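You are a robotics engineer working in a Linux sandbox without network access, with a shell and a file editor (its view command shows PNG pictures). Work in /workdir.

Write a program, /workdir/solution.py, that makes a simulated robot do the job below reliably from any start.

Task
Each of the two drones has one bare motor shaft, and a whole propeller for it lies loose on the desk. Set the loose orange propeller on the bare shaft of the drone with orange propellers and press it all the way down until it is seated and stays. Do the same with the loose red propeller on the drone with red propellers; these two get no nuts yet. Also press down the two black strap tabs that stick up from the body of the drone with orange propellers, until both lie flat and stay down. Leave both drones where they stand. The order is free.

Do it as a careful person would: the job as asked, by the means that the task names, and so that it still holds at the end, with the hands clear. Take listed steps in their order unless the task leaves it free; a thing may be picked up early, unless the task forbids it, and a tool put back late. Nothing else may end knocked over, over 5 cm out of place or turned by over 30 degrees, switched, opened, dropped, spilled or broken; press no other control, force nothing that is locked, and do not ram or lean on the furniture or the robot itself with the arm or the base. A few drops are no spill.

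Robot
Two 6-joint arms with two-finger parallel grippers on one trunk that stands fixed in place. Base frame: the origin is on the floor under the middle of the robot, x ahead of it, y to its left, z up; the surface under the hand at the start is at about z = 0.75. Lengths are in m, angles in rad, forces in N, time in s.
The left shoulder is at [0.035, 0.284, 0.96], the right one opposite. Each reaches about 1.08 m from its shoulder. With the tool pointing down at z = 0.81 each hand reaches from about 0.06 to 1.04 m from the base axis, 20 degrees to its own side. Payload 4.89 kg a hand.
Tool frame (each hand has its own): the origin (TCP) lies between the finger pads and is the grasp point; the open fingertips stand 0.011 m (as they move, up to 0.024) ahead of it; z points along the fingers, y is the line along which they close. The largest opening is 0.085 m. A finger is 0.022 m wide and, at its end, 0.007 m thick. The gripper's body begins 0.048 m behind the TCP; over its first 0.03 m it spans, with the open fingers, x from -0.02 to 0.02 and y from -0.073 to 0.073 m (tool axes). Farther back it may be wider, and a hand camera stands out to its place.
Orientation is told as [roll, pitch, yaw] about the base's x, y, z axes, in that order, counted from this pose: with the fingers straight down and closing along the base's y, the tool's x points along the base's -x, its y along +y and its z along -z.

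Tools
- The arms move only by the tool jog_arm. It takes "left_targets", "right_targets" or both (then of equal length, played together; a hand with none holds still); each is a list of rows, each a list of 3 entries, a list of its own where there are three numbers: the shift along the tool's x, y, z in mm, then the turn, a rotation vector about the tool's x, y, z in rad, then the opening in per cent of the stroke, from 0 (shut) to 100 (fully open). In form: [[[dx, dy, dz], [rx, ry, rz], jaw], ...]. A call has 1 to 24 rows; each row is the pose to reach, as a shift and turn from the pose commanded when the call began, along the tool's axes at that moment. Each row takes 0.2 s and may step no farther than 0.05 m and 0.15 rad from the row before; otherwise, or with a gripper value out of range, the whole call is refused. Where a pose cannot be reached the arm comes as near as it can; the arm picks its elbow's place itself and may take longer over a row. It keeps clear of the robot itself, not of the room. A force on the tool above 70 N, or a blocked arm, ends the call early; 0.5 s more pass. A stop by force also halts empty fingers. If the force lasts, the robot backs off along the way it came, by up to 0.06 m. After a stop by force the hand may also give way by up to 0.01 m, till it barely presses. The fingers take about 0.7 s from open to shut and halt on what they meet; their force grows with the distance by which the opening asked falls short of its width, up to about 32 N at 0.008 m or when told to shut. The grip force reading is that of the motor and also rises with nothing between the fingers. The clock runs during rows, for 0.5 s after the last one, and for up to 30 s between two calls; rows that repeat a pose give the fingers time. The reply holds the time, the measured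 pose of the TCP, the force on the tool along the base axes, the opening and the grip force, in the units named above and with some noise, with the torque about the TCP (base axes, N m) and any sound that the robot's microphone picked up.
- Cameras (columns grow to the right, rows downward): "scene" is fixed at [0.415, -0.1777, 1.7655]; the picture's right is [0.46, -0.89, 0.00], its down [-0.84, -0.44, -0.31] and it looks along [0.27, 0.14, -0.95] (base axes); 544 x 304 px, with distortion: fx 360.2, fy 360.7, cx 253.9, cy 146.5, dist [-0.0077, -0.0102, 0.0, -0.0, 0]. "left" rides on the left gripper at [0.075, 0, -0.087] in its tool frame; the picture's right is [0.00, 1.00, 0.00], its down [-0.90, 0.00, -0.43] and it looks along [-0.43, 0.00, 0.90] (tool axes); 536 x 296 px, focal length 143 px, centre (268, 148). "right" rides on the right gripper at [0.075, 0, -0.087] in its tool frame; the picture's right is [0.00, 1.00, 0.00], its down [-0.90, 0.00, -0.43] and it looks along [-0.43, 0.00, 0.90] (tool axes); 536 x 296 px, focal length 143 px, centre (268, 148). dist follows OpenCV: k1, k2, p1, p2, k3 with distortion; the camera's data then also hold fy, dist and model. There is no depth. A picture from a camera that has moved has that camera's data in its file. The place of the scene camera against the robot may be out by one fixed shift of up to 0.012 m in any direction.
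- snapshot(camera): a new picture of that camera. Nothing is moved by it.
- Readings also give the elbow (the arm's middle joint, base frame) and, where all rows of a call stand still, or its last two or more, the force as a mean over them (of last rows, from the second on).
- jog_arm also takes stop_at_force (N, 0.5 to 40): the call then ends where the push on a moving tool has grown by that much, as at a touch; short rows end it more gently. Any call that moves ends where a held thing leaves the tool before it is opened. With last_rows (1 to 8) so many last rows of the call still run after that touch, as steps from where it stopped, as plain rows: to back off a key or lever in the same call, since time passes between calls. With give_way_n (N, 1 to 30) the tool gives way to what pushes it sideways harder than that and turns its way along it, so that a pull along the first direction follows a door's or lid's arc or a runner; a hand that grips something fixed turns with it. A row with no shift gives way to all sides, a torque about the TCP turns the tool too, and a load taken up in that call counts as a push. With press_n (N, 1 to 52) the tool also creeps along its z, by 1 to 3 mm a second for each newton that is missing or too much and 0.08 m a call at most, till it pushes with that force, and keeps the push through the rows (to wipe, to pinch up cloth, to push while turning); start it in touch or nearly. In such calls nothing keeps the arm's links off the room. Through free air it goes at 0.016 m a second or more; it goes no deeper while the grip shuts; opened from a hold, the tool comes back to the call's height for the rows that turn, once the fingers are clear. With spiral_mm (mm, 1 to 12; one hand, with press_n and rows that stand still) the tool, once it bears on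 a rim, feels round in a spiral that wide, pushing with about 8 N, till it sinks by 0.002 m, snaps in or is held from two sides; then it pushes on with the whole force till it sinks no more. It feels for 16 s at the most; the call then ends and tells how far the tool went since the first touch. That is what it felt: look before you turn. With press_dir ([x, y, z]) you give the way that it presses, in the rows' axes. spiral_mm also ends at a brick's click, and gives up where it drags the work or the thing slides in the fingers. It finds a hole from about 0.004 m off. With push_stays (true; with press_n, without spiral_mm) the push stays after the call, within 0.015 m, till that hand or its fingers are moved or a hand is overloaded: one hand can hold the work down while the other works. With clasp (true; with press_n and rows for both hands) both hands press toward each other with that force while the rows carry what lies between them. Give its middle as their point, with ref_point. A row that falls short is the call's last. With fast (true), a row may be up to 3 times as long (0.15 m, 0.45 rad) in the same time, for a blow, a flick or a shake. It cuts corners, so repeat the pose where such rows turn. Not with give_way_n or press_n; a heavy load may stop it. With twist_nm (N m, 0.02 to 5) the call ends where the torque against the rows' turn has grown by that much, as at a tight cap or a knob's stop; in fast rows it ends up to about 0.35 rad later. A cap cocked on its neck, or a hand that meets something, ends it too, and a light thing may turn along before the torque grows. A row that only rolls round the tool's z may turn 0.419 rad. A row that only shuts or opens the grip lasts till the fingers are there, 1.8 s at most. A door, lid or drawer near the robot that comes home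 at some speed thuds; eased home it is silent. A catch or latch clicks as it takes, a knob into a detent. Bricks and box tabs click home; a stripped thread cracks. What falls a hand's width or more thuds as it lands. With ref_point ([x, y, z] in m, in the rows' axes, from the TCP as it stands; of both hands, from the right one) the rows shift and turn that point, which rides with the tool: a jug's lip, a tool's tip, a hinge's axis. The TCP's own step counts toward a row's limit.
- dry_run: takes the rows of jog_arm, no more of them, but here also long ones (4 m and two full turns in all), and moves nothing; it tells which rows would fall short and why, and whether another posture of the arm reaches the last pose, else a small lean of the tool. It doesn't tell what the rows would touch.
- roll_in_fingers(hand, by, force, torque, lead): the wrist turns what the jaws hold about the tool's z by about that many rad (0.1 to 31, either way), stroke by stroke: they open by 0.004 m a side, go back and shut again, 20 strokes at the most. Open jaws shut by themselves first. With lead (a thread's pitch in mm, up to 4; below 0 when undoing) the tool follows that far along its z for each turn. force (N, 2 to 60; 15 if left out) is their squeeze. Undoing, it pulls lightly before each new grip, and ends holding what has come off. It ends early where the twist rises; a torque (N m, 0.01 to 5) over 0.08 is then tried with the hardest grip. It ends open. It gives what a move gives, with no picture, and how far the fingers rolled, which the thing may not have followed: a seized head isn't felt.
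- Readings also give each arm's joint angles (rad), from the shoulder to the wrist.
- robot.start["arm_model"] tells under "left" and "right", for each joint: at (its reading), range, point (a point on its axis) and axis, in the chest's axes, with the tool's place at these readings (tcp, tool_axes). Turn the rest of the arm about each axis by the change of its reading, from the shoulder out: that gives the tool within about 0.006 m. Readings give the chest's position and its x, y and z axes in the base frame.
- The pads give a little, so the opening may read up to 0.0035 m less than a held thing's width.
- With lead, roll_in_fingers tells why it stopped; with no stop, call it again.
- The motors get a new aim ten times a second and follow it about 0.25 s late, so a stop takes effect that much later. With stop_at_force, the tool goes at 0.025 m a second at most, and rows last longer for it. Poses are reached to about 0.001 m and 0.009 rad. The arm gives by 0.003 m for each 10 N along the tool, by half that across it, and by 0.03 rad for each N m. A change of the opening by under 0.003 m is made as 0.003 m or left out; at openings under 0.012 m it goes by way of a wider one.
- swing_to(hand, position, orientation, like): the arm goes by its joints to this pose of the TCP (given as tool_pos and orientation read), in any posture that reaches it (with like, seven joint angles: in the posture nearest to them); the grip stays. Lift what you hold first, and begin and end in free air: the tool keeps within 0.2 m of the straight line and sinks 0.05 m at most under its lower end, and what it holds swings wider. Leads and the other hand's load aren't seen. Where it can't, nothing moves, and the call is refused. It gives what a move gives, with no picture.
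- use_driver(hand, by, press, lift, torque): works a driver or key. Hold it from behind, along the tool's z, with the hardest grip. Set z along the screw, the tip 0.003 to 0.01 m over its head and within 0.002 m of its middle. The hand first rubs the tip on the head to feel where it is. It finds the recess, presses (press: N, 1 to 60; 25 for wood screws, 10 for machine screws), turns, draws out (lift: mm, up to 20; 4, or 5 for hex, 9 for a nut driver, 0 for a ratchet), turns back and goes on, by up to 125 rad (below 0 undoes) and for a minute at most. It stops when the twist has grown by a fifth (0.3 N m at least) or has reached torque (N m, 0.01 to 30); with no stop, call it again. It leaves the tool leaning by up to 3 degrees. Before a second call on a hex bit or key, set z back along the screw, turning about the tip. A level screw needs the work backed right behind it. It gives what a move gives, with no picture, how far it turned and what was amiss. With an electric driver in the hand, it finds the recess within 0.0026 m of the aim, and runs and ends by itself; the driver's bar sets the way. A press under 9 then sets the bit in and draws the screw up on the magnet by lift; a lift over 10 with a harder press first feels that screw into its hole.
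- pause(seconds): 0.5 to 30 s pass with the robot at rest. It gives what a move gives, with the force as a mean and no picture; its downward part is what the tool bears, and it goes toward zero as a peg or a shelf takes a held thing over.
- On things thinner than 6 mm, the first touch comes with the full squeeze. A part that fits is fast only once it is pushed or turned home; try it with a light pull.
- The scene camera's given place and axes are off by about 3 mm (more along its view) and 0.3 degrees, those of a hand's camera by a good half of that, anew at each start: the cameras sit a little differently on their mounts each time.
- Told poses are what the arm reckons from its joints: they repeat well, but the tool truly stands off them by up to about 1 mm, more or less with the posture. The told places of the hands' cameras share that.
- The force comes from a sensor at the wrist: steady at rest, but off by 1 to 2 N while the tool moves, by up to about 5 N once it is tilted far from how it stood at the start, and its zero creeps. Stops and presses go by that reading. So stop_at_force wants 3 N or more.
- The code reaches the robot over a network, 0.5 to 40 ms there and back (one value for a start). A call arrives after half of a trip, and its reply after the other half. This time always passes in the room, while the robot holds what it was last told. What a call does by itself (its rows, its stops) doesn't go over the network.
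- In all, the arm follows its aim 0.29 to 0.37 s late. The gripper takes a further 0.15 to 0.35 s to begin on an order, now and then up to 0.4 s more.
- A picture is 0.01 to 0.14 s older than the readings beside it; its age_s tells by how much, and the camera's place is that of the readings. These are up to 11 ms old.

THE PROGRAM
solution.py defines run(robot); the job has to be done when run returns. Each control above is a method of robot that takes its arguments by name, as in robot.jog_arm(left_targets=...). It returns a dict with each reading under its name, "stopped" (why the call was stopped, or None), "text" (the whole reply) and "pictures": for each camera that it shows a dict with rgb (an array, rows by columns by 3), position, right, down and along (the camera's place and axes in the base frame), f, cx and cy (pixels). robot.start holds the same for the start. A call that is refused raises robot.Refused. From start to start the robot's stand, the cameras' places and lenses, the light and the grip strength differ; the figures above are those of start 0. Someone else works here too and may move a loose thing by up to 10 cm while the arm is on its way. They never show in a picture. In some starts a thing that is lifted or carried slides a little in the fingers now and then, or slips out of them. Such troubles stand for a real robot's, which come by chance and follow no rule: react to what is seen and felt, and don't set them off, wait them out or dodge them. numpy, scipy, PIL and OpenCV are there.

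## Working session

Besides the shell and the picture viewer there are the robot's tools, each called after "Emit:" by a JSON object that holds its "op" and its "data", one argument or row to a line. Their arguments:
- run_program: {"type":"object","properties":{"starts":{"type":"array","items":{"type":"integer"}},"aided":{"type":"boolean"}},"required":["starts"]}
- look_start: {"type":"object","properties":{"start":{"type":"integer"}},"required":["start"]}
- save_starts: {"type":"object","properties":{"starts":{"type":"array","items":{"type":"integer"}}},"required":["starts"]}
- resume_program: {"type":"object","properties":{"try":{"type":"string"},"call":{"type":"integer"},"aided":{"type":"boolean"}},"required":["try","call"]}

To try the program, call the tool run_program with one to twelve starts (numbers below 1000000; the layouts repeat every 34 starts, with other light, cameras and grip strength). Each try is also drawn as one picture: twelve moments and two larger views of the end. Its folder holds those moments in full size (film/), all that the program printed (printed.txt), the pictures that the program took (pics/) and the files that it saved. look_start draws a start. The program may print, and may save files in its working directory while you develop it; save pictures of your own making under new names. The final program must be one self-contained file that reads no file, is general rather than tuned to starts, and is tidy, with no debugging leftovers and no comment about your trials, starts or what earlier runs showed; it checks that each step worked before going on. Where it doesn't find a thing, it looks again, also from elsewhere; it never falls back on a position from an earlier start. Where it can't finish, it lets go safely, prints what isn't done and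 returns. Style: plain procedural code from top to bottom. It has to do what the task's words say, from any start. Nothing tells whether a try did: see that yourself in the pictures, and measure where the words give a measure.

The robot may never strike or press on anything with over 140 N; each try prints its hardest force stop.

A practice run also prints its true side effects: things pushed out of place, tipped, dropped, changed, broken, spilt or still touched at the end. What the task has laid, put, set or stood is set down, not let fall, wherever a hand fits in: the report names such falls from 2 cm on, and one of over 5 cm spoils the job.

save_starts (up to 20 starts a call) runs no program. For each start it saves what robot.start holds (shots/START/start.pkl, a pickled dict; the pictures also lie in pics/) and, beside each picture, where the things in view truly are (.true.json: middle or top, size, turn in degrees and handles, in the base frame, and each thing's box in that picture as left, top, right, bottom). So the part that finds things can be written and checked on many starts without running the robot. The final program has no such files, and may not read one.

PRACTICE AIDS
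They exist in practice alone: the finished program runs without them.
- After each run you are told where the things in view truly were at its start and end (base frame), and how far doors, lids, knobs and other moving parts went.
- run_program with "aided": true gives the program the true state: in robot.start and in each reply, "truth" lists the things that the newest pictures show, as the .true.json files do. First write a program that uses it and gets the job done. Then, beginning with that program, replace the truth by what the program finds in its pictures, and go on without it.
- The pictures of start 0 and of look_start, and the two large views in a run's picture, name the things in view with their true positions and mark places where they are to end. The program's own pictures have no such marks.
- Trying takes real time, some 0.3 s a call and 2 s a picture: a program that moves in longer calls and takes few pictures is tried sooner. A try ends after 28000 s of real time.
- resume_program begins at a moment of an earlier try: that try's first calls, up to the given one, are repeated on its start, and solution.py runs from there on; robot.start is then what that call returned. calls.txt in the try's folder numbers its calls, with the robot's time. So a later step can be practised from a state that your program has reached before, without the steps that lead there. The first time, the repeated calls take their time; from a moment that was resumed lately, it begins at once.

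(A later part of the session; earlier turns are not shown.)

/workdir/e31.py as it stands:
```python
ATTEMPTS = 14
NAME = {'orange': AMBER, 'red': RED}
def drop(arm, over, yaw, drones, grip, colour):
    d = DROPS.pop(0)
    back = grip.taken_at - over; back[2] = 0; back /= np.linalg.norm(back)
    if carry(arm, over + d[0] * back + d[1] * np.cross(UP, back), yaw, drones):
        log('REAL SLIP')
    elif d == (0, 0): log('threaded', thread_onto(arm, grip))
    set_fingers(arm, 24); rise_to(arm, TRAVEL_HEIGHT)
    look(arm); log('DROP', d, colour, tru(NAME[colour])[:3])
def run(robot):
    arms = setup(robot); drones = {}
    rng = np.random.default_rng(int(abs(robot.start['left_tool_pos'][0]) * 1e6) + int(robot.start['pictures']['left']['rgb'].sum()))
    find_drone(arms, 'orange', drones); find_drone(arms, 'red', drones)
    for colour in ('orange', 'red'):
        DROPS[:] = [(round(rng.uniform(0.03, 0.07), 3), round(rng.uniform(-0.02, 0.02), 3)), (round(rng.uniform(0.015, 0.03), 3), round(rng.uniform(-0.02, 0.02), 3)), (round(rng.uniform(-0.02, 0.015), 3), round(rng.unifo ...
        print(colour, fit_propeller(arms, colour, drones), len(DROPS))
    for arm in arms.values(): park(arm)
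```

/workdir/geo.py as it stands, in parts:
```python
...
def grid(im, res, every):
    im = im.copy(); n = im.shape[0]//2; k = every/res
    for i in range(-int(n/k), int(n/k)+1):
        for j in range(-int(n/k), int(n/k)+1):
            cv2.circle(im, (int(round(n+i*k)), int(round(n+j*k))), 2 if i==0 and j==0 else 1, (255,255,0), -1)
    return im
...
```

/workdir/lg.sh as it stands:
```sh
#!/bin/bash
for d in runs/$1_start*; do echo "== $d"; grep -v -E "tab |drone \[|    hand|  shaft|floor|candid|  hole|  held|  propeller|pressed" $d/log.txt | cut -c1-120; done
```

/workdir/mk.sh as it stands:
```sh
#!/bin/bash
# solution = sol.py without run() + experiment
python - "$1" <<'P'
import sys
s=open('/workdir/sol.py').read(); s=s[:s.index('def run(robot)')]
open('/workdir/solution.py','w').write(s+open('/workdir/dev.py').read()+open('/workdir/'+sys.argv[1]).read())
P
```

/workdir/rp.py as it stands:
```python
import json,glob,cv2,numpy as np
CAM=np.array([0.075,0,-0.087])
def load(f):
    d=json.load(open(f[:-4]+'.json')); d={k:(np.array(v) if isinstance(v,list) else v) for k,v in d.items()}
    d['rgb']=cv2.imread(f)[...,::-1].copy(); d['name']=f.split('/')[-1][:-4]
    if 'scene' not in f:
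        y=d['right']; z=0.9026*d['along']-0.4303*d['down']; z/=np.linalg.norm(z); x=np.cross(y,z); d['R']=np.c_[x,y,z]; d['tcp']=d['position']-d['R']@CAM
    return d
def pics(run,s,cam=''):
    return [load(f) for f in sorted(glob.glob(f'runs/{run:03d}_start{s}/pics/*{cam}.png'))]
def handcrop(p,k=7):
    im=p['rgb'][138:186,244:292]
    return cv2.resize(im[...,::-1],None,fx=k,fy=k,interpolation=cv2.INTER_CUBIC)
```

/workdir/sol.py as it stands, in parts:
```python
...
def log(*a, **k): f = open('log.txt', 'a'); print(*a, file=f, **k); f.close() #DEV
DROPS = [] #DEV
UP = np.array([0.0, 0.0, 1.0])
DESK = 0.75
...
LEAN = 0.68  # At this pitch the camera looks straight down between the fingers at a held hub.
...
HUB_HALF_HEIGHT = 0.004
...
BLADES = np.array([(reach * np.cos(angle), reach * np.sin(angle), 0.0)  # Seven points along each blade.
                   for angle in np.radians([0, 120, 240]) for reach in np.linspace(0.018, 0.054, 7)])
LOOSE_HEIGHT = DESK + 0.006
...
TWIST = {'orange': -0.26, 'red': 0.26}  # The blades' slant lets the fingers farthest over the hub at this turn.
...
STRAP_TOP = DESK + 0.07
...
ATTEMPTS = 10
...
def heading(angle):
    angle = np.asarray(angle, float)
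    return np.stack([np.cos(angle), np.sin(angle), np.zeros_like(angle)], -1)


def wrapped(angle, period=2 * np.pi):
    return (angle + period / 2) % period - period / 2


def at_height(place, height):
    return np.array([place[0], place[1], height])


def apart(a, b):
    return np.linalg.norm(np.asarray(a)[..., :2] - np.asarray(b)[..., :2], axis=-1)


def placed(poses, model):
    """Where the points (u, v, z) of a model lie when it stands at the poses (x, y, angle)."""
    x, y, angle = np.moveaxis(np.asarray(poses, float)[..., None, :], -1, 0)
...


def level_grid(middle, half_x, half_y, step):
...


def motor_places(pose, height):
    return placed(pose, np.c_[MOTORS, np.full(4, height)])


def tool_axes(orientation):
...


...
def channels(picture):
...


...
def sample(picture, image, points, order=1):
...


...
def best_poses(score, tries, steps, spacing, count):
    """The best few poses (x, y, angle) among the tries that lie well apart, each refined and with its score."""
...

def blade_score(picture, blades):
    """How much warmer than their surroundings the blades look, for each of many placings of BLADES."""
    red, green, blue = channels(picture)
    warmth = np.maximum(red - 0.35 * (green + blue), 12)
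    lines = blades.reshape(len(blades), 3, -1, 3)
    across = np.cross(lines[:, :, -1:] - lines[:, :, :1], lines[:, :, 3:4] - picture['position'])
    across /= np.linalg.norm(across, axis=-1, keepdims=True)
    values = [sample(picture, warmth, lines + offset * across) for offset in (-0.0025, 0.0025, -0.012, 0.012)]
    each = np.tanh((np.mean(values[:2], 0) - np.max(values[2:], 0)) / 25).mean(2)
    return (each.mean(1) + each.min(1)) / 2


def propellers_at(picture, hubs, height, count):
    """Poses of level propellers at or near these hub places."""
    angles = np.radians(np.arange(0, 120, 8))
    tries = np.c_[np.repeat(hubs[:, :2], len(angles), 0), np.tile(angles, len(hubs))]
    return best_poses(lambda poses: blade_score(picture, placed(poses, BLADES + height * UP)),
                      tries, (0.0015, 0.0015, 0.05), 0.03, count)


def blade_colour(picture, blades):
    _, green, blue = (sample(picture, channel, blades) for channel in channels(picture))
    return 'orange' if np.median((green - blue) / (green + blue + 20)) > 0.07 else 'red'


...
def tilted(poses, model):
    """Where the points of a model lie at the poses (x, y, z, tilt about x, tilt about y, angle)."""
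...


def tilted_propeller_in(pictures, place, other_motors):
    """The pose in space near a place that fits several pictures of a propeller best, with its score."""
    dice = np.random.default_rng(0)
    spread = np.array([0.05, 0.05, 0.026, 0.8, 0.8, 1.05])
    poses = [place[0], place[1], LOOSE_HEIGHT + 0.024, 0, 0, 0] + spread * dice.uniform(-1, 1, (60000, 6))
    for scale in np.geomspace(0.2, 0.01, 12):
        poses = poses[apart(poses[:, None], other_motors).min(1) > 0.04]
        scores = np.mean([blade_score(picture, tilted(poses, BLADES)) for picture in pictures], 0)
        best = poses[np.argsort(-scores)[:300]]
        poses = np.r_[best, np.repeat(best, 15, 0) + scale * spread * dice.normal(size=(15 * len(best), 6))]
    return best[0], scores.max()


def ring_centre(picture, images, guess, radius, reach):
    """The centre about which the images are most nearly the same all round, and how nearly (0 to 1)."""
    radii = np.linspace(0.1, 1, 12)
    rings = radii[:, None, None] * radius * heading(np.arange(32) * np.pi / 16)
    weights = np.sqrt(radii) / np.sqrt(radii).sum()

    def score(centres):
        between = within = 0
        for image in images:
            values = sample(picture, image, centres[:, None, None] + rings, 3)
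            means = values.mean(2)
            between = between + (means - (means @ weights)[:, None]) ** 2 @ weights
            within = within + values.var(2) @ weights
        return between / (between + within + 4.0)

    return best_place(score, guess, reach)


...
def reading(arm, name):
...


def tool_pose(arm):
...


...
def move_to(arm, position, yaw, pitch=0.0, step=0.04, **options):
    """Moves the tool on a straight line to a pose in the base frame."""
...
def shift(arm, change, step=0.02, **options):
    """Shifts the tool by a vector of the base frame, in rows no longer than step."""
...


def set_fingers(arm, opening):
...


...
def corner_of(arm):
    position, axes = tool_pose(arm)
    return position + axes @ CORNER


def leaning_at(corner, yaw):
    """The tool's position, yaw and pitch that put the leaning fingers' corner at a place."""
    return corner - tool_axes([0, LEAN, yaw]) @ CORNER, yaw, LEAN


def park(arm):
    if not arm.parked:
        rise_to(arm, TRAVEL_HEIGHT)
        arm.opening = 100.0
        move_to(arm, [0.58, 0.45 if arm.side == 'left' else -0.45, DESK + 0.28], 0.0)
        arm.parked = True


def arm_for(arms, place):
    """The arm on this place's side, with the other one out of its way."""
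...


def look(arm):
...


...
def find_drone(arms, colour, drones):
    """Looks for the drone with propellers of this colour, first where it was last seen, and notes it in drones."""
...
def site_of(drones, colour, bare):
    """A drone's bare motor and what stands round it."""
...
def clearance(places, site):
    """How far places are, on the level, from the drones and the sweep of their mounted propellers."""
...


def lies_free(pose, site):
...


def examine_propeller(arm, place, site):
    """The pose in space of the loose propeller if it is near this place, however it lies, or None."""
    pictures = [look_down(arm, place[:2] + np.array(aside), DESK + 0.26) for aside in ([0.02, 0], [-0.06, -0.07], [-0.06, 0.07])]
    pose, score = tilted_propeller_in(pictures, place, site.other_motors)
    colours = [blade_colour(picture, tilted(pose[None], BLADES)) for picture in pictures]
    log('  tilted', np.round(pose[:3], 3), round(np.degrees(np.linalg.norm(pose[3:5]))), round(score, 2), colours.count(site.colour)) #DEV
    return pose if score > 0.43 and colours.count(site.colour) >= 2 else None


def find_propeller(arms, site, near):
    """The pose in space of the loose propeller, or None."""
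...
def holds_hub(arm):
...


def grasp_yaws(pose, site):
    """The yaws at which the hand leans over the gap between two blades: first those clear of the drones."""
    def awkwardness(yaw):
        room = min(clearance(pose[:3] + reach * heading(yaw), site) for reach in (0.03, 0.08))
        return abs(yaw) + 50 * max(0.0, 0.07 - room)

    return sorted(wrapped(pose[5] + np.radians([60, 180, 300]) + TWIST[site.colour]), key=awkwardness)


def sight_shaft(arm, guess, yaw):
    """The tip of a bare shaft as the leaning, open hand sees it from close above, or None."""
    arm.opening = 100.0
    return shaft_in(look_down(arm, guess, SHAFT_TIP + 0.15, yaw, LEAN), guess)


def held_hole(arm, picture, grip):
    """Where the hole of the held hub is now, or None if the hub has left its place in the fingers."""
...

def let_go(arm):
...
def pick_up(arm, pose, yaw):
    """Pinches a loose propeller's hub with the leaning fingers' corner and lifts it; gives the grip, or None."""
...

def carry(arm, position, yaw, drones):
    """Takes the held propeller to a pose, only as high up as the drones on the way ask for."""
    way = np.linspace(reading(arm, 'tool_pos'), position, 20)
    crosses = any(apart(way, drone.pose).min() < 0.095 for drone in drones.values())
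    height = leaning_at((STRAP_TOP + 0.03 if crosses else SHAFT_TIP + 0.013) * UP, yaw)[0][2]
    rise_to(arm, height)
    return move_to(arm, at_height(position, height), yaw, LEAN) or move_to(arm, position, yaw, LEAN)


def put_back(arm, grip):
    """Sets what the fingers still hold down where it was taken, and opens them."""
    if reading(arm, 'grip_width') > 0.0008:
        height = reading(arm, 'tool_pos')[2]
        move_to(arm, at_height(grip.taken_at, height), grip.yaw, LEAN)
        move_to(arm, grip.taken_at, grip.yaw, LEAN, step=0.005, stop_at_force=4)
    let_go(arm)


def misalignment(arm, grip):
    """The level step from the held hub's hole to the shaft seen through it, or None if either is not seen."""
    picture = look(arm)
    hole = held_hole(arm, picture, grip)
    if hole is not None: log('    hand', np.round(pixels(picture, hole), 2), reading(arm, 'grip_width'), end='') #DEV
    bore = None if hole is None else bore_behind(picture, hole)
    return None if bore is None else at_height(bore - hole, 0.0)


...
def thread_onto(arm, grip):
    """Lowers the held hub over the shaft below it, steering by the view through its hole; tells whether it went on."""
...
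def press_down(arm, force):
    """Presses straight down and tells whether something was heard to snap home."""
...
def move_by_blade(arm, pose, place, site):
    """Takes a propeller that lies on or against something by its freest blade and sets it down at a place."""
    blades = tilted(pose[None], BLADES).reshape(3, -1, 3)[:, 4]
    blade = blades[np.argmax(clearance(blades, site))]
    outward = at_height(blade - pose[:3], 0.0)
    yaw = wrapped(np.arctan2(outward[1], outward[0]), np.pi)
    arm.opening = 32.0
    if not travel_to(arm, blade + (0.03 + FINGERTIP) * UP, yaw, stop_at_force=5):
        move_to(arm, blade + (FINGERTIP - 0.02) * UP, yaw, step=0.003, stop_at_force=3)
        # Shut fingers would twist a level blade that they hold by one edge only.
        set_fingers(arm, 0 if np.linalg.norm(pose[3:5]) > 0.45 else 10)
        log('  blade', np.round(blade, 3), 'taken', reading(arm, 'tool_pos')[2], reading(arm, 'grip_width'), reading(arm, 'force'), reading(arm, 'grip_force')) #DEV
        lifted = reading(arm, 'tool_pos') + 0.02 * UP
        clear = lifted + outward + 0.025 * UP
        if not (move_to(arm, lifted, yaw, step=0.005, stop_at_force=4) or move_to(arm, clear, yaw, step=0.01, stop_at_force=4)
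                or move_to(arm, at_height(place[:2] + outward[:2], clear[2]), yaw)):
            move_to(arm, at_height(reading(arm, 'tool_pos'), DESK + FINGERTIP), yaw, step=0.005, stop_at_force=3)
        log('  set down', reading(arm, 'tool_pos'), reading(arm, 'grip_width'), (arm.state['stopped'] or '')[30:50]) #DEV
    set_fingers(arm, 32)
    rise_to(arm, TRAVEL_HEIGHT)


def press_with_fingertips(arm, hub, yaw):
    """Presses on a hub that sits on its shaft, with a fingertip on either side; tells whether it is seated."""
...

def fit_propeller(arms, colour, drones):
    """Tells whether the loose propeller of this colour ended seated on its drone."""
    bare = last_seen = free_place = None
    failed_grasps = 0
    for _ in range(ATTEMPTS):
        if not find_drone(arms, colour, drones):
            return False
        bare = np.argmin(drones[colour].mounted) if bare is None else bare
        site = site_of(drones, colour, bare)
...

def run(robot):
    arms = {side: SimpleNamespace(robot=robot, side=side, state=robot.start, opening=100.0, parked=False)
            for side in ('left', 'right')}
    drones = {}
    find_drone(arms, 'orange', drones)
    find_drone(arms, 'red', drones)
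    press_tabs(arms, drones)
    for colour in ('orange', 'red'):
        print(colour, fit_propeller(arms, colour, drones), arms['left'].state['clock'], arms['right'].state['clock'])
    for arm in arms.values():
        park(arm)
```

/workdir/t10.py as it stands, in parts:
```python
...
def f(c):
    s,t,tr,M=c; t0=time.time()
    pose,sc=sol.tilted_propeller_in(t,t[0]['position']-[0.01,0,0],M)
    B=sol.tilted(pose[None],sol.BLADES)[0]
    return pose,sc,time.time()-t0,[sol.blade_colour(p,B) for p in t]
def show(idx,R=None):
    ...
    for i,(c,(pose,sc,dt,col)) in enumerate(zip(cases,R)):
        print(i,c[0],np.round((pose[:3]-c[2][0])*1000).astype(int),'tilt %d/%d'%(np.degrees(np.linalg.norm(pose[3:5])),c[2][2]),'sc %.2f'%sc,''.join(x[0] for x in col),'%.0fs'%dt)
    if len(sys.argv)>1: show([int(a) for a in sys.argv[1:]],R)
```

View /workdir/view/a.png

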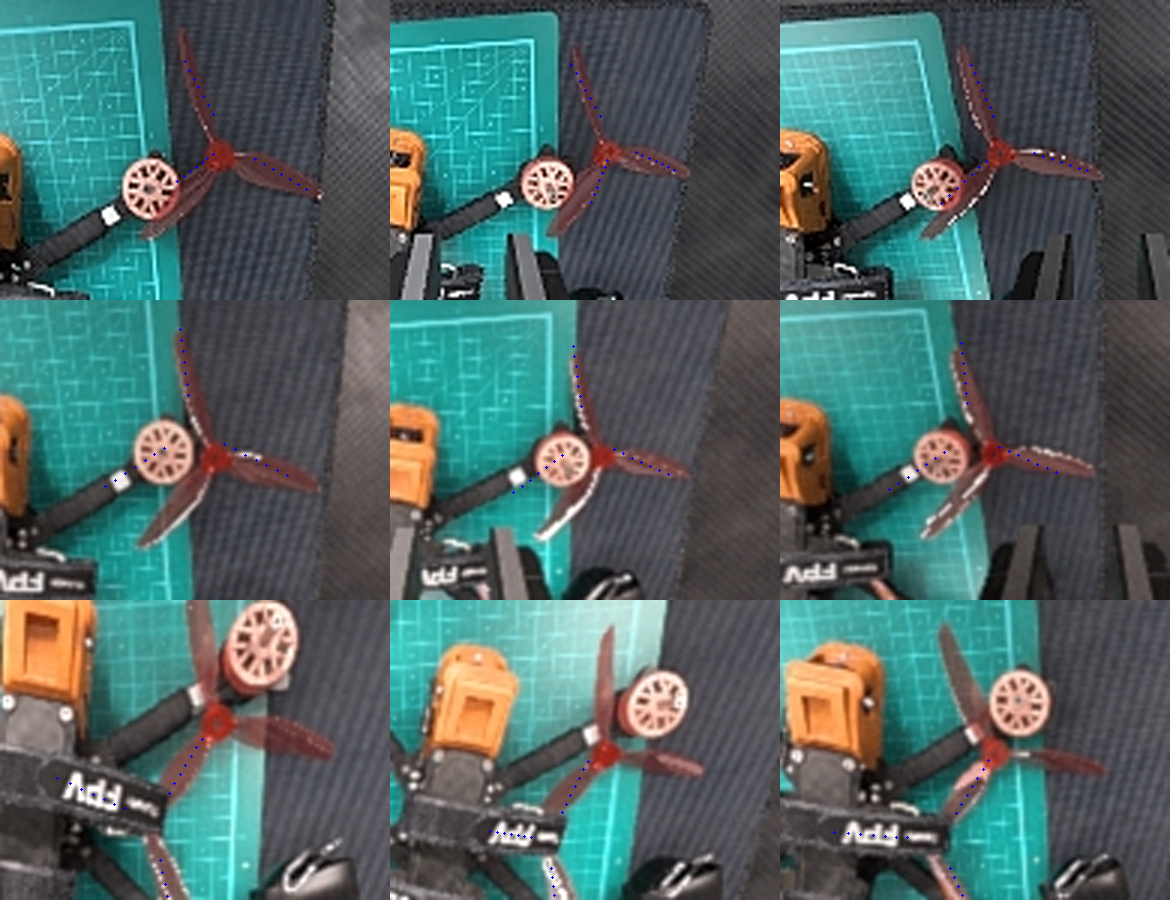

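```bash
cd /workdir && python - <<'E'
s=open('sol.py').read()
def rep(a,b,new):
    global s
    i=s.index(a); j=s.index(b,i); s=s[:i]+new+s[j:]
rep('def blade_score','def propellers_at','''def blade_scores(picture, blades):
    """How much warmer than its surroundings each of the three blades looks, for many placings of BLADES."""
    red, green, blue = channels(picture)
    warmth = np.maximum(red - 0.35 * (green + blue), 12)
    lines = blades.reshape(len(blades), 3, -1, 3)
    across = np.cross(lines[:, :, -1:] - lines[:, :, :1], lines[:, :, 3:4] - picture['position'])
    across /= np.linalg.norm(across, axis=-1, keepdims=True)
    values = [sample(picture, warmth, lines + offset * across) for offset in (-0.0025, 0.0025, -0.012, 0.012)]
    return np.tanh((np.mean(values[:2], 0) - np.max(values[2:], 0)) / 25).mean(2)


def hub_scores(picture, hubs):
    """How much these places look like a hub, which is a small disc of deep red on both kinds of propeller."""
    red, green, _ = channels(picture)
    depth = np.maximum(red - green, 0) / (red + green + 40)
    return sample(picture, ndimage.gaussian_filter(depth, 2) - ndimage.gaussian_filter(depth, 7), hubs) / 0.3


''')
rep('def propellers_at','def blade_colour','''def propellers_at(picture, hubs, height, count):
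    """Poses of level propellers at or near these hub places."""
    def score(poses):
        blades = blade_scores(picture, placed(poses, BLADES + height * UP))
        return (blades.mean(1) + blades.min(1)) / 2

    angles = np.radians(np.arange(0, 120, 8))
    tries = np.c_[np.repeat(hubs[:, :2], len(angles), 0), np.tile(angles, len(hubs))]
    return best_poses(score, tries, (0.0015, 0.0015, 0.05), 0.03, count)


''')
rep('def tilted_propeller_in','def ring_centre','''def tilted_propeller_in(pictures, place, other_motors):
    """The pose in space near a place that fits several pictures of a propeller best, with its score."""
    hubs = np.concatenate([level_grid(at_height(place, height), 0.08, 0.08, 0.002).reshape(-1, 3)
                           for height in np.arange(LOOSE_HEIGHT, STRAP_TOP + 0.01, 0.003)])
    hubs = hubs[apart(hubs[:, None], other_motors).min(1) > 0.04]
    hubs = hubs[np.argsort(-np.min([hub_scores(picture, hubs) for picture in pictures], 0))[:200]]
    dice = np.random.default_rng(0)
    poses = np.c_[np.repeat(hubs, 200, 0), dice.uniform(-1.05, 1.05, (200 * len(hubs), 3))]
    for scale in np.geomspace(1, 0.1, 8):
        scores = np.mean([hub_scores(picture, poses[:, :3]) + blade_scores(picture, tilted(poses, BLADES)).mean(1)
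                          for picture in pictures], 0) / 2
        best = poses[np.argsort(-scores)[:200]]
        changes = dice.normal(size=(20 * len(best), 6)) * [0.0015, 0.0015, 0.003, 0.15, 0.15, 0.1]
        poses = np.r_[best, np.repeat(best, 20, 0) + scale * changes]
    return best[0], scores.max()


''')
open('sol.py','w').write(s)
E
sed -i "s/    return pose,sc,time.time()-t0,\[sol.blade_colour(p,B) for p in t\]/    return pose,sc,np.mean([sol.hub_scores(p,pose[None,:3]) for p in t]),[sol.blade_colour(p,B) for p in t]/; s/'%.0fs'%dt/'hub %.2f'%dt/" t10.py; time python t10.py 6 7 -5 -2
```

```text
0 1 [-2 14  3] tilt 5/3 sc 0.79 ooo hub 0.60
1 1 [ 8 12  4] tilt 50/50 sc 0.65 ooo hub 0.61
2 1 [ 1 13 -6] tilt 45/42 sc 0.70 ooo hub 0.69
3 1 [ 0 11  0] tilt 9/0 sc 0.75 rrr hub 0.67
4 1 [-1 11 -4] tilt 34/35 sc 0.83 rrr hub 0.91
5 1 [-2 11  1] tilt 1/0 sc 0.81 rrr hub 0.69
6 1 [ 1 10  0] tilt 50/44 sc 0.69 rrr hub 0.78
7 1 [ 1 11 -4] tilt 34/23 sc 0.67 rrr hub 0.76
8 2 [-3 16  4] tilt 24/22 sc 0.76 ooo hub 0.56
9 2 [ 0 15  5] tilt 44/41 sc 0.72 ooo hub 0.61
10 2 [ 5 14  4] tilt 49/46 sc 0.67 ooo hub 0.55
11 2 [  7  94 -42] tilt 78/42 sc 0.26 oro hub 0.32
12 2 [-2 13 -7] tilt 46/42 sc 0.68 ooo hub 0.60
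13 2 [ 1 11  2] tilt 4/0 sc 0.79 rrr hub 0.69
14 2 [   1 -139   11] tilt 77/53 sc 0.35 roo hub 0.30
15 2 [ 2 12 -1] tilt 58/53 sc 0.74 rrr hub 0.87
16 2 [-5 12  3] tilt 61/54 sc 0.77 rrr hub 0.86
17 2 [-5 16  8] tilt 21/24 sc 0.68 ooo hub 0.44
18 2 [-1 16  1] tilt 28/14 sc 0.68 ooo hub 0.41
19 2 [ 0 12  0] tilt 42/30 sc 0.68 rrr hub 0.76
20 3 [-34  42 -10] tilt 86/14 sc 0.46 orr hub 0.42
21 3 [ 4 13 -4] tilt 32/30 sc 0.81 ooo hub 0.66
22 3 [ 2  9 -1] tilt 26/21 sc 0.76 rrr hub 0.86
23 3 [0 9 1] tilt 26/20 sc 0.69 rrr hub 0.81
real	0m29.820s
user	0m52.989s
sys	0m1.200s
```

View /workdir/view/a.png

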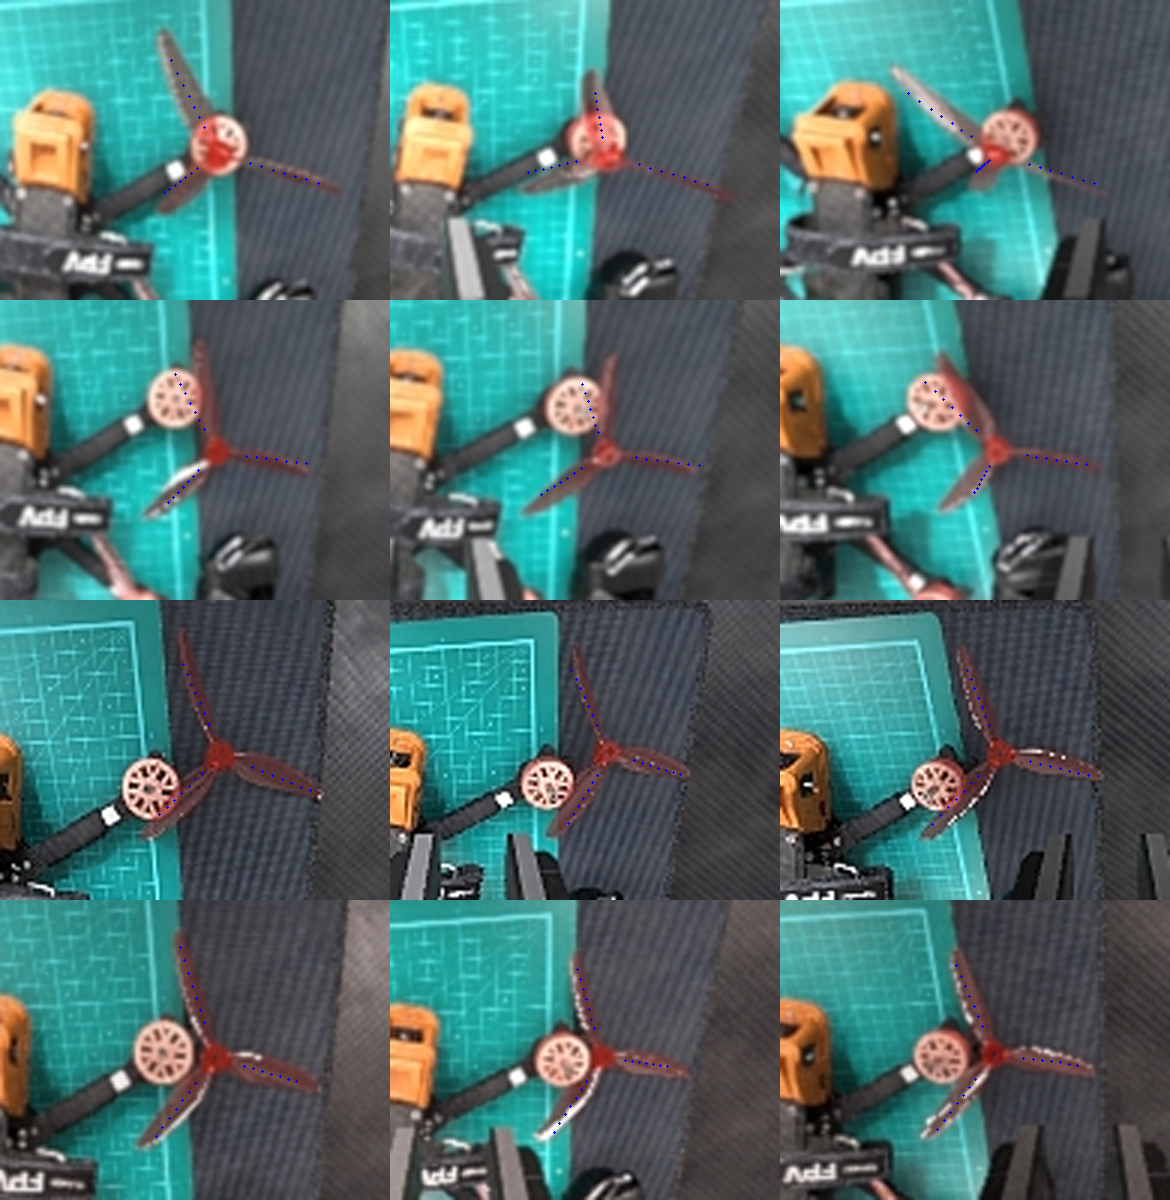

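```bash
cd /workdir && python - <<'E'
s=open('sol.py').read()
def rep(a,b,new):
    global s
    i=s.index(a); j=s.index(b,i); s=s[:i]+new+s[j:]
rep('    hubs = np.concatenate([level_grid(at_height(place, height), 0.08','    for scale in np.geomspace(1, 0.1','''    grid = np.stack([level_grid(at_height(place, height), 0.08, 0.08, 0.002)
                     for height in np.arange(LOOSE_HEIGHT, STRAP_TOP + 0.01, 0.003)])
    likeness = np.min([hub_scores(picture, grid) for picture in pictures], 0)
    peaks = likeness == ndimage.maximum_filter(likeness, (1, 7, 7))
    peaks &= apart(grid[..., None, :], other_motors).min(-1) > 0.04
    hubs = grid[peaks][np.argsort(-likeness[peaks])[:60]]
    dice = np.random.default_rng(0)
    poses = np.c_[np.repeat(hubs, 700, 0), dice.uniform(-1.05, 1.05, (700 * len(hubs), 3))]
''')
s=s.replace('''        scores = np.mean([hub_scores(picture, poses[:, :3]) + blade_scores(picture, tilted(poses, BLADES)).mean(1)
                          for picture in pictures], 0) / 2
''','''        blades = tilted(poses, BLADES)
        scores = np.mean([0.4 * hub_scores(picture, poses[:, :3]) + 0.6 * blade_scores(picture, blades).mean(1)
                          for picture in pictures], 0)
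''')
s=s.replace("return pose if score > 0.43 and","return pose if score > 0.53 and")
rep('def put_back','def misalignment','''def set_down(arm, position, yaw):
    """Lowers the leaning hand to a position or until it touches, and lets go."""
    move_to(arm, position, yaw, LEAN, step=0.005, stop_at_force=4)
    let_go(arm)


def put_back(arm, grip, place, drones):
    """Sets the propeller down with its hub at a place, if the fingers still hold it."""
    if reading(arm, 'grip_force') > 5:
        position = at_height(place, DESK) - tool_axes([0, LEAN, grip.yaw]) @ grip.hole
        if not carry(arm, position + 0.025 * UP, grip.yaw, drones):
            move_to(arm, position, grip.yaw, LEAN, step=0.005, stop_at_force=3)
    let_go(arm)


''')
rep('def set_down','def put_back','')
rep('    position, axes = tool_pose(arm)\n    expected =','def carry','''    position, axes = tool_pose(arm)
    expected = at_height(corner_of(arm) + 0.003 * ahead, floor + HUB_HALF_HEIGHT)
    grip = SimpleNamespace(hole=axes.T @ (expected - position), yaw=yaw)
    if holds_hub(arm):
        shift(arm, 0.012 * UP, 0.006)
        hole = held_hole(arm, look(arm), grip)
        if hole is not None:
            lifted, axes = tool_pose(arm)
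            grip.hole = axes.T @ (hole - lifted)
            log('  held', np.round(1000 * (hole - corner_of(arm)) @ np.array([ahead, UP]).T, 1), reading(arm, 'grip_width'), reading(arm, 'grip_force')) #DEV
            return grip
        move_to(arm, position, yaw, LEAN, step=0.005, stop_at_force=4)
    log('  no hold', reading(arm, 'grip_width'), reading(arm, 'grip_force')) #DEV
    let_go(arm)
    return None


''')
s=s.replace('''        # Shut fingers would twist a level blade that they hold by one edge only.
        set_fingers(arm, 0 if np.linalg.norm(pose[3:5]) > 0.45 else 10)
''','''        # Shut fingers would twist a blade that they catch by one edge only against the desk.
        set_fingers(arm, 0 if tilt_of(pose) > 0.35 else 7)
''')
s=s.replace("def motor_places","def tilt_of(pose):\n    return np.linalg.norm(pose[3:5])\n\n\ndef motor_places")
rep('def fit_propeller','def run(','''def move_clear(arm, pose, place, site, drones, failures):
    """Moves a propeller to a free place: by its hub if it lies level and there is room, else by a blade."""
    yaw = grasp_yaws(pose, site)[failures // 2 % 2]
    if (tilt_of(pose) < 0.25 and room_for_hand(pose, yaw, site) > 0) == (failures % 2 == 0):
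        grip = pick_up(arm, pose, yaw)
        log('  by hub', round(yaw, 2), room_for_hand(pose, yaw, site), bool(grip)) #DEV
        if grip:
            put_back(arm, grip, place, drones)
    else:
        move_by_blade(arm, pose, place, site)


def fit_propeller(arms, colour, drones):
    """Tells whether the loose propeller of this colour ended seated on its drone."""
    bare = pose = free_place = None
    failures = 0
    for _ in range(ATTEMPTS):
        if not find_drone(arms, colour, drones):
            return False
        bare = np.argmin(drones[colour].mounted) if bare is None else bare
        site = site_of(drones, colour, bare)
        last_seen, pose = pose, find_propeller(arms, site, site.motor if free_place is None else free_place)
        log('  propeller', colour, None if pose is None else np.round(pose, 3)) #DEV
        if pose is None:
            continue
        failures = failures + 1 if last_seen is not None and apart(pose, last_seen) < 0.025 else 0
        arm = arm_for(arms, (pose[:3] + site.motor) / 2)

        if apart(pose, site.motor) < 0.005 and tilt_of(pose) < 0.3 and failures < 3:
            if press_with_fingertips(arm, at_height(site.motor, pose[2]), site.yaw):
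                return True
            continue
        beside_drone = site.motor + 0.16 * heading(site.outward)
        if not lies_free(pose, site):
            move_clear(arm, pose, beside_drone if free_place is None else free_place, site, drones, failures)
            continue
        if failures % 4 == 3:
            move_by_blade(arm, pose, beside_drone, site)
            continue

        shaft = sight_shaft(arm, site.motor, site.yaw)
        grip = shaft is not None and pick_up(arm, pose, grasp_yaws(pose, site)[failures // 2 % 2])
        if not grip:
            continue
        free_place = pose if free_place is None else free_place
        over_shaft = shaft + (0.007 + HUB_HALF_HEIGHT) * UP - tool_axes([0, LEAN, site.yaw]) @ grip.hole
        if DROPS: drop(arm, over_shaft, site.yaw, drones, pose, grip, colour); continue #DEV
        if carry(arm, over_shaft, site.yaw, drones) or not thread_onto(arm, grip):
            put_back(arm, grip, free_place, drones)
            continue
        seated = press_down(arm, 20) or press_down(arm, 30)
        let_go(arm)
        if seated:
            return True
    return False


''')
rep('def grasp_yaws','def sight_shaft','''def room_for_hand(pose, yaw, site):
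    """How far the leaning hand stays from the drones while it takes this propeller's hub."""
    fingers = [(-0.025, -0.015), (-0.025, 0.015), (0.0, -0.02), (0.0, 0.02), (0.03, -0.02), (0.03, 0.02), (0.06, 0.0)]
    return clearance(placed([pose[0], pose[1], yaw], np.c_[fingers, np.zeros(len(fingers))]), site).min()


def grasp_yaws(pose, site):
    """The yaws at which the hand leans over the gap between two blades: first those with room, then the nearest."""
    yaws = wrapped(pose[5] + np.radians([60, 180, 300]) + TWIST[site.colour])
    return sorted(yaws, key=lambda yaw: abs(yaw) + 300 * max(0.0, 0.02 - room_for_hand(pose, yaw, site)))


''')
open('sol.py','w').write(s)
e=open('e31.py').read()
e=e.replace("drones, grip, colour):","drones, pose, grip, colour):").replace("back = grip.taken_at - over","back = pose[:3] - over")
open('e31.py','w').write(e)
E
python t10.py | awk '{printf "%s | ", $0} NR%2==0 {print ""}'; ./mk.sh e31.py
```

```text
0 1 [-1 14  2] tilt 5/3 sc 0.83 ooo hub 0.59 | 1 1 [ 8 12  4] tilt 51/50 sc 0.65 ooo hub 0.61 | 
2 1 [ 1 13 -5] tilt 46/42 sc 0.71 ooo hub 0.68 | 3 1 [ 0 11  0] tilt 9/0 sc 0.77 rrr hub 0.67 | 
4 1 [-1 11 -5] tilt 34/35 sc 0.81 rrr hub 0.91 | 5 1 [-2 11  1] tilt 1/0 sc 0.84 rrr hub 0.69 | 
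6 1 [ 1 12 -5] tilt 57/44 sc 0.67 rrr hub 0.70 | 7 1 [ 1 10 -5] tilt 33/23 sc 0.66 rrr hub 0.75 | 
8 2 [-3 16  4] tilt 22/22 sc 0.80 ooo hub 0.56 | 9 2 [ 0 15  4] tilt 45/41 sc 0.75 ooo hub 0.61 | 
10 2 [ 5 14  3] tilt 50/46 sc 0.69 ooo hub 0.55 | 11 2 [-20  31   0] tilt 65/42 sc 0.37 oro hub 0.21 | 
12 2 [-2 14 -6] tilt 46/42 sc 0.69 ooo hub 0.60 | 13 2 [ 1 11  2] tilt 5/0 sc 0.81 rrr hub 0.69 | 
14 2 [   1 -138   11] tilt 79/53 sc 0.36 roo hub 0.29 | 15 2 [ 3 12 -1] tilt 58/53 sc 0.71 rrr hub 0.87 | 
16 2 [-5 12  3] tilt 60/54 sc 0.76 rrr hub 0.86 | 17 2 [-5 16  7] tilt 21/24 sc 0.73 ooo hub 0.43 | 
18 2 [ 0 16  0] tilt 19/14 sc 0.74 ooo hub 0.41 | 19 2 [ 0 12  0] tilt 41/30 sc 0.67 rrr hub 0.76 | 
20 3 [ 3 14  3] tilt 22/14 sc 0.75 ooo hub 0.42 | 21 3 [ 4 13 -5] tilt 31/30 sc 0.84 ooo hub 0.66 | 
22 3 [ 2  9 -1] tilt 26/21 sc 0.74 rrr hub 0.86 | 23 3 [ 0 10  0] tilt 23/20 sc 0.66 rrr hub 0.80 | 
```

Emit:
{"op": "run_program", "data": {
  "starts": [2,3],
  "aided": true
}}

```text
start 2: the program crashed; ended at 507 s after 333 calls; force stops 0; side effects: red drone prop1 tipped; picture: runs/038_start2/film.png
truly, at the start (base frame, m): amber drone nose port motor middle [0.745, -0.205, 0.776], turned to -0.0 degrees (shut 0.0, open 360.0); red drone nose starboard motor middle [0.765, 0.209, 0.776], turned to 0.0 degrees (shut 0.0, open 360.0); amber drone nose strap tab middle [0.839, -0.075, 0.808], turned to 70.0 degrees (shut 0.0, open 70.0); amber drone tail strap tab middle [0.864, -0.201, 0.817], turned to 70.0 degrees (shut 0.0, open 70.0); amber nose port propeller middle [0.75, -0.396, 0.757], turned -90.0 degrees; red drone nose strap tab middle [0.827, 0.147, 0.796], turned to -0.0 degrees (shut 0.0, open 70.0); red drone nose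 battery strap middle [0.822, 0.122, 0.79], slid to -0.0 (shut -0.003, open 0.003); red nose port propeller middle [0.74, 0.019, 0.786], turned -89.0 degrees; amber drone nose battery strap middle [0.831, -0.13, 0.797], slid to -0.0 (shut -0.003, open 0.003); red drone nose port motor middle [0.736, 0.031, 0.775], turned to 0.3 degrees (shut 0.0, open 360.0); red-propeller drone middle [0.817, 0.109, 0.777], turned -99.0 degrees; amber-propeller drone middle [0.825, -0.126, 0.777], turned -99.0 degrees; red drone tail battery strap middle [0.861, 0.09, 0.792], slid to -0.0 (shut -0.003, open 0.003); amber tail port propeller middle [0.868, -0.221, 0.788], turned -90.0 degrees; red drone tail strap tab middle [0.857, 0.065, 0.797], turned to -0.0 degrees (shut 0.0, open 70.0); red nose starboard propeller middle [0.763, 0.371, 0.754], turned -90.0 degrees
truly, at the end (base frame, m): amber drone nose port motor middle [0.696, -0.16, 0.782], turned to -47.7 degrees (shut 0.0, open 360.0); red drone nose starboard motor middle [0.758, 0.208, 0.788], turned to 0.0 degrees (shut 0.0, open 360.0); amber drone nose strap tab middle [0.838, -0.083, 0.815], turned to 70.0 degrees (shut 0.0, open 70.0); amber drone tail strap tab middle [0.806, -0.208, 0.822], turned to 70.0 degrees (shut 0.0, open 70.0); propeller nut middle [0.861, 0.008, 0.802], turned -88.0 degrees; red tail port propeller middle [0.856, 0.02, 0.795], turned -88.0 degrees; red drone tail strap tab middle [0.85, 0.064, 0.807], turned to -0.0 degrees (shut 0.0, open 70.0); red drone tail port motor middle [0.861, 0.009, 0.784], turned to 1.7 degrees (shut 0.0, open 360.0); red drone power socket middle [0.908, 0.098, 0.817], turned to 8.0 degrees (shut -15.0, open 45.0); red drone power wires middle [0.897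, 0.093, 0.798], turned to -0.0 degrees (shut -10.0, open 10.0); red drone tail battery strap middle [0.854, 0.089, 0.802], slid to -0.0003 (shut -0.003, open 0.003); green craft mat middle [0.828, -0.002, 0.763], turned -86.0 degrees; propeller nut middle [0.801, -0.009, 0.804], turned -160.0 degrees; amber nose starboard propeller middle [0.813, -0.008, 0.796], turned -160.0 degrees; amber drone nose starboard motor middle [0.801, -0.008, 0.784], turned to -44.6 degrees (shut 0.0, open 360.0); propeller nut middle [0.91, -0.086, 0.802], turned -115.0 degrees
truly, parts that move: amber drone nose port motor turns from 0 (shut) to 360 (open) degrees: -0 at the start, -47.7 to -0 on the way, -47.7 at the end; red drone nose starboard motor turns from 0 (shut) to 360 (open) degrees: 0 at the start, 0 to 0 on the way, 0 at the end; amber drone nose strap tab turns from 0 (shut) to 70 (open) degrees: 70 at the start, 70 to 70 on the way, 70 at the end; amber drone tail strap tab turns from 0 (shut) to 70 (open) degrees: 70 at the start, 70 to 70 on the way, 70 at the end; red drone nose strap tab turns from 0 (shut) to 70 (open) degrees: -0 at the start, -0 to -0 on the way, -0 at the end; red drone nose battery strap slides from -3 (shut) to 3 (open) mm: -0 at the start, -0 to -0 on the way, -0 at the end; amber drone nose battery strap slides from -3 (shut) to 3 (open) mm: -0 at the start, -0 to -0 on the way, -0 at the end; red drone nose port motor turns from 0 (shut) to 360 (open) degrees: 0.3 at the start, -6.5 to 0.3 on the way, -6.5 at the end
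orange True 0
Traceback (most recent call last):
  File "solution.py", line 776, in run
    print(colour, fit_propeller(arms, colour, drones), len(DROPS))
                  ~~~~~~~~~~~~~^^^^^^^^^^^^^^^^^^^^^^
  File "solution.py", line 725, in fit_propeller
    move_clear(arm, pose, beside_drone if free_place is None else free_place, site, drones, failures)
    ~~~~~~~~~~^^^^^^^^^^^^^^^^^^^^^^^^^^^^^^^^^^^^^^^^^^^^^^^^^^^^^^^^^^^^^^^^^^^^^^^^^^^^^^^^^^^^^^^
  File "solution.py", line 700, in move_clear
    move_by_blade(arm, pose, place, site)
    ~~~~~~~~~~~~~^^^^^^^^^^^^^^^^^^^^^^^^
  File "solution.py", line 661, in move_by_blade
    move_to(arm, blade + (FINGERTIP - 0.02) * UP, yaw, step=0.003, stop_at_force=3)
    ~~~~~~~^^^^^^^^^^^^^^^^^^^^^^^^^^^^^^^^^^^^^^^^^^^^^^^^^^^^^^^^^^^^^^^^^^^^^^^^
  File "solution.py", line 337, in move_to
    if jog(arm, [axes.T @ (pose[:3] - here) for pose in poses], turns, **options):
       ~~~^^^^^^^^^^^^^^^^^^^^^^^^^^^^^^^^^^^^^^^^^^^^^^^^^^^^^^^^^^^^^^^^^^^^^^^
  File "solution.py", line 321, in jog
    arm.state = arm.robot.jog_arm(**{f'{arm.side}_targets': rows}, **options)
                ~~~~~~~~~~~~~~~~~^^^^^^^^^^^^^^^^^^^^^^^^^^^^^^^^^^^^^^^^^^^^
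Refused: row 1 steps farther than a row can; nothing moved

start 3: the program ran to its end; ended at 629 s after 381 calls; force stops 0; side effects: red drone was pushed out of place; picture: runs/038_start3/film.png
truly, at the start (base frame, m): amber drone nose port motor middle [0.695, -0.205, 0.776], turned to -0.0 degrees (shut 0.0, open 360.0); red drone nose starboard motor middle [0.715, 0.209, 0.776], turned to 0.0 degrees (shut 0.0, open 360.0); amber drone nose strap tab middle [0.789, -0.075, 0.808], turned to 70.0 degrees (shut 0.0, open 70.0); amber drone tail strap tab middle [0.814, -0.201, 0.817], turned to 70.0 degrees (shut 0.0, open 70.0); red drone nose strap tab middle [0.777, 0.147, 0.796], turned to -0.0 degrees (shut 0.0, open 70.0); red drone nose battery strap middle [0.772, 0.122, 0.79], slid to -0.0 (shut -0.003, open 0.003); red-propeller drone middle [0.767, 0.109, 0.777], turned -99.0 degrees; red tail starboard propeller middle [0.844, 0.199, 0.786], turned -90.0 degrees; tied strap bundle middle [0.831, 0.247, 0.77], turned -88.0 degrees; red drone tail starboard motor middle [0.847, 0.187, 0.776], turned to -0.3 degrees (shut 0.0, open 360.0); red drone tail battery strap middle [0.811, 0.09, 0.792], slid to -0.0 (shut -0.003, open 0.003); red nose starboard propeller middle [0.713, 0.371, 0.754], turned -90.0 degrees; red nose port propeller middle [0.69, 0.019, 0.786], turned -89.0 degrees; red drone tail strap tab middle [0.807, 0.065, 0.797], turned to -0.0 degrees (shut 0.0, open 70.0); red drone nose port motor middle [0.686, 0.031, 0.775], turned to 0.3 degrees (shut 0.0, open 360.0); red drone power socket middle [0.865, 0.099, 0.807], turned to 8.0 degrees (shut -15.0, open 45.0)
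truly, at the end (base frame, m): amber drone nose port motor middle [0.692, -0.203, 0.776], turned to 5.1 degrees (shut 0.0, open 360.0); red drone nose starboard motor middle [0.712, 0.243, 0.8], turned to -11.0 degrees (shut 0.0, open 360.0); amber drone nose strap tab middle [0.791, -0.075, 0.808], turned to 70.0 degrees (shut 0.0, open 70.0); amber drone tail strap tab middle [0.812, -0.202, 0.817], turned to 70.0 degrees (shut 0.0, open 70.0); red nose starboard propeller middle [0.733, 0.406, 0.754], turned -114.0 degrees; drone video goggles middle [0.743, -0.592, 0.801], turned -20.0 degrees; amber nose port propeller middle [0.689, -0.218, 0.788], turned -99.0 degrees; padded pouch middle [0.87, -0.377, 0.77]; red drone nose strap tab middle [0.77, 0.177, 0.812], turned to -0.0 degrees (shut 0.0, open 70.0); amber tail port propeller middle [0.815, -0.222, 0.788], turned -92.0 degrees; tied strap bundle middle [0.829, 0.251, 0.77], turned -89.0 degrees; amber drone tail port motor middle [0.824, -0.23, 0.776], turned to 0.0 degrees (shut 0.0, open 360.0); red tail starboard propeller middle [0.84, 0.227, 0.811], turned -92.0 degrees; red drone nose battery strap middle [0.765, 0.153, 0.803], slid to -0.0 (shut -0.003, open 0.003); yellow battery black lead middle [0.893, 0.498, 0.758]; red drone tail starboard motor middle [0.843, 0.216, 0.8], turned to 0.2 degrees (shut 0.0, open 360.0)
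truly, parts that move: amber drone nose port motor turns from 0 (shut) to 360 (open) degrees: -0 at the start, -1.4 to 5.4 on the way, 5.1 at the end; red drone nose starboard motor turns from 0 (shut) to 360 (open) degrees: 0 at the start, -11 to 0 on the way, -11 at the end; amber drone nose strap tab turns from 0 (shut) to 70 (open) degrees: 70 at the start, 70 to 70 on the way, 70 at the end; amber drone tail strap tab turns from 0 (shut) to 70 (open) degrees: 70 at the start, 70 to 70 on the way, 70 at the end; red drone nose strap tab turns from 0 (shut) to 70 (open) degrees: -0 at the start, -0 to -0 on the way, -0 at the end; red drone nose battery strap slides from -3 (shut) to 3 (open) mm: -0 at the start, -0 to -0 on the way, -0 at the end; red drone tail starboard motor turns from 0 (shut) to 360 (open) degrees: -0.3 at the start, -0.4 to 0.2 on the way, 0.2 at the end; red drone tail battery strap slides from -3 (shut) to 3 (open) mm: -0 at the start, -0 to -0 on the way, 0 at the end
orange True 0
red False 2
```

```bash
cd /workdir && ./lg.sh 038
```

```text
== runs/038_start2
DROP (0.059, 0.003) orange ([0.747, -0.28, 0.757], -97.0, 1)
  tilted [ 0.747 -0.265  0.76 ] 3 0.82 3
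  by hub -0.92 0.015859066974474943 True
DROP (0.024, 0.019) orange ([0.759, -0.246, 0.767], -90.0, 26)
  tilted [ 0.754 -0.23   0.775] 22 0.69 3
  blade [ 0.754 -0.272  0.769] taken 0.7778 0.0014 [ 0.4 -1.2  2.6] 36.1
  set down [ 0.7493 -0.4243  0.7782] 0.0014 : the force on the t
DROP (0.012, -0.003) orange ([0.728, -0.248, 0.762], -102.0, 14)
  tilted [ 0.73  -0.232  0.761] 23 0.7 3
  blade [ 0.723 -0.27   0.746] taken 0.7794 0.0014 [ 0.9 -1.5  4.5] 36.5
  set down [ 0.7423 -0.4212  0.7794] 0.0014 : the force on the t
  probe right depth 10.2 True
threaded True
DROP (0, 0) orange ([0.692, -0.17, 0.789], -123.0, 0)
  tilted [ 0.701 -0.158  0.782] 2 0.73 3
  fingertips [ 0.0017 -0.0001  0.    ] 0.7878999999999999 0.0083
DROP (0.054, 0.001) red ([0.781, 0.297, 0.758], -105.0, 12)
  tilted [0.788 0.304 0.757] 15 0.84 3
  blade [0.824 0.325 0.75 ] taken 0.7805 0.005 [-0.1  1.   8.2] 33.5
  set down [0.8254 0.326  0.7844] 0.0022 the force on the too
  tilted [0.848 0.002 0.793] 43 0.59 3
  blade [ 0.881 -0.015  0.813] taken 0.8361 0.0 [-0.4  0.3  0.3] 32.6
  set down [0.7998 0.3607 0.7743] 0.0 
  tilted [0.848 0.002 0.793] 43 0.6 3
  by hub -1.4 -0.042332450617899586 False
  tilted [0.877 0.019 0.756] 60 0.6 3
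== runs/038_start3
DROP (0.038, 0.003) orange ([0.697, -0.258, 0.758], -94.0, 3)
  tilted [ 0.701 -0.243  0.759] 6 0.84 3
  by hub -2.97 0.002855869755938694 True
DROP (0.029, -0.016) orange ([0.678, -0.247, 0.762], -98.0, 15)
  tilted [ 0.681 -0.234  0.77 ] 25 0.73 3
  blade [ 0.674 -0.275  0.765] taken 0.7771 0.0155 [1.  0.5 1.8] 26.7
  set down [ 0.6964 -0.4226  0.7774] 0.0155 : the force on the t
DROP (-0.018, -0.012) orange ([0.68, -0.195, 0.786], -99.0, 30)
  tilted [ 0.686 -0.183  0.777] 42 0.82 3
  blade [ 0.654 -0.165  0.756] taken 0.7794 0.0167 [-0.2  0.9  1. ] 26.8
  set down [ 0.6705 -0.3647  0.7783] 0.0164 : the force on the t
  probe right depth 11.0 True
threaded True
DROP (0, 0) orange ([0.69, -0.218, 0.789], -98.0, 0)
  tilted [ 0.696 -0.204  0.783] 4 0.81 3
  fingertips [-0.0016  0.001   0.    ] 0.7888999999999999 0.0087
DROP (0.035, -0.01) red ([0.726, 0.231, 0.757], -57.0, 2)
  tilted [0.728 0.241 0.759] 11 0.8 3
  by hub 2.67 0.0003001409965069906 True
DROP (0.026, -0.001) red ([0.71, 0.222, 0.758], -58.0, 3)
  tilted [0.713 0.233 0.754] 4 0.74 3
  blade [0.721 0.274 0.752] taken 0.7785 0.0077 [-1.1  1.5  7.5] 19.3
  set down [0.7303 0.4178 0.791 ] 0.0012 the force on the too
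  blade [0.723 0.418 0.756] taken 0.7761 0.0077 [-1.3  0.8  6.6] 19.9
  set down [0.7699 0.4354 0.7854] 0.0015  the force on the to
  blade [0.765 0.43  0.756] taken 0.7752 0.0081 [2.8 0.1 4.4] 19.0
  set down [0.7812 0.4258 0.7864] 0.0015  the force on the to
```

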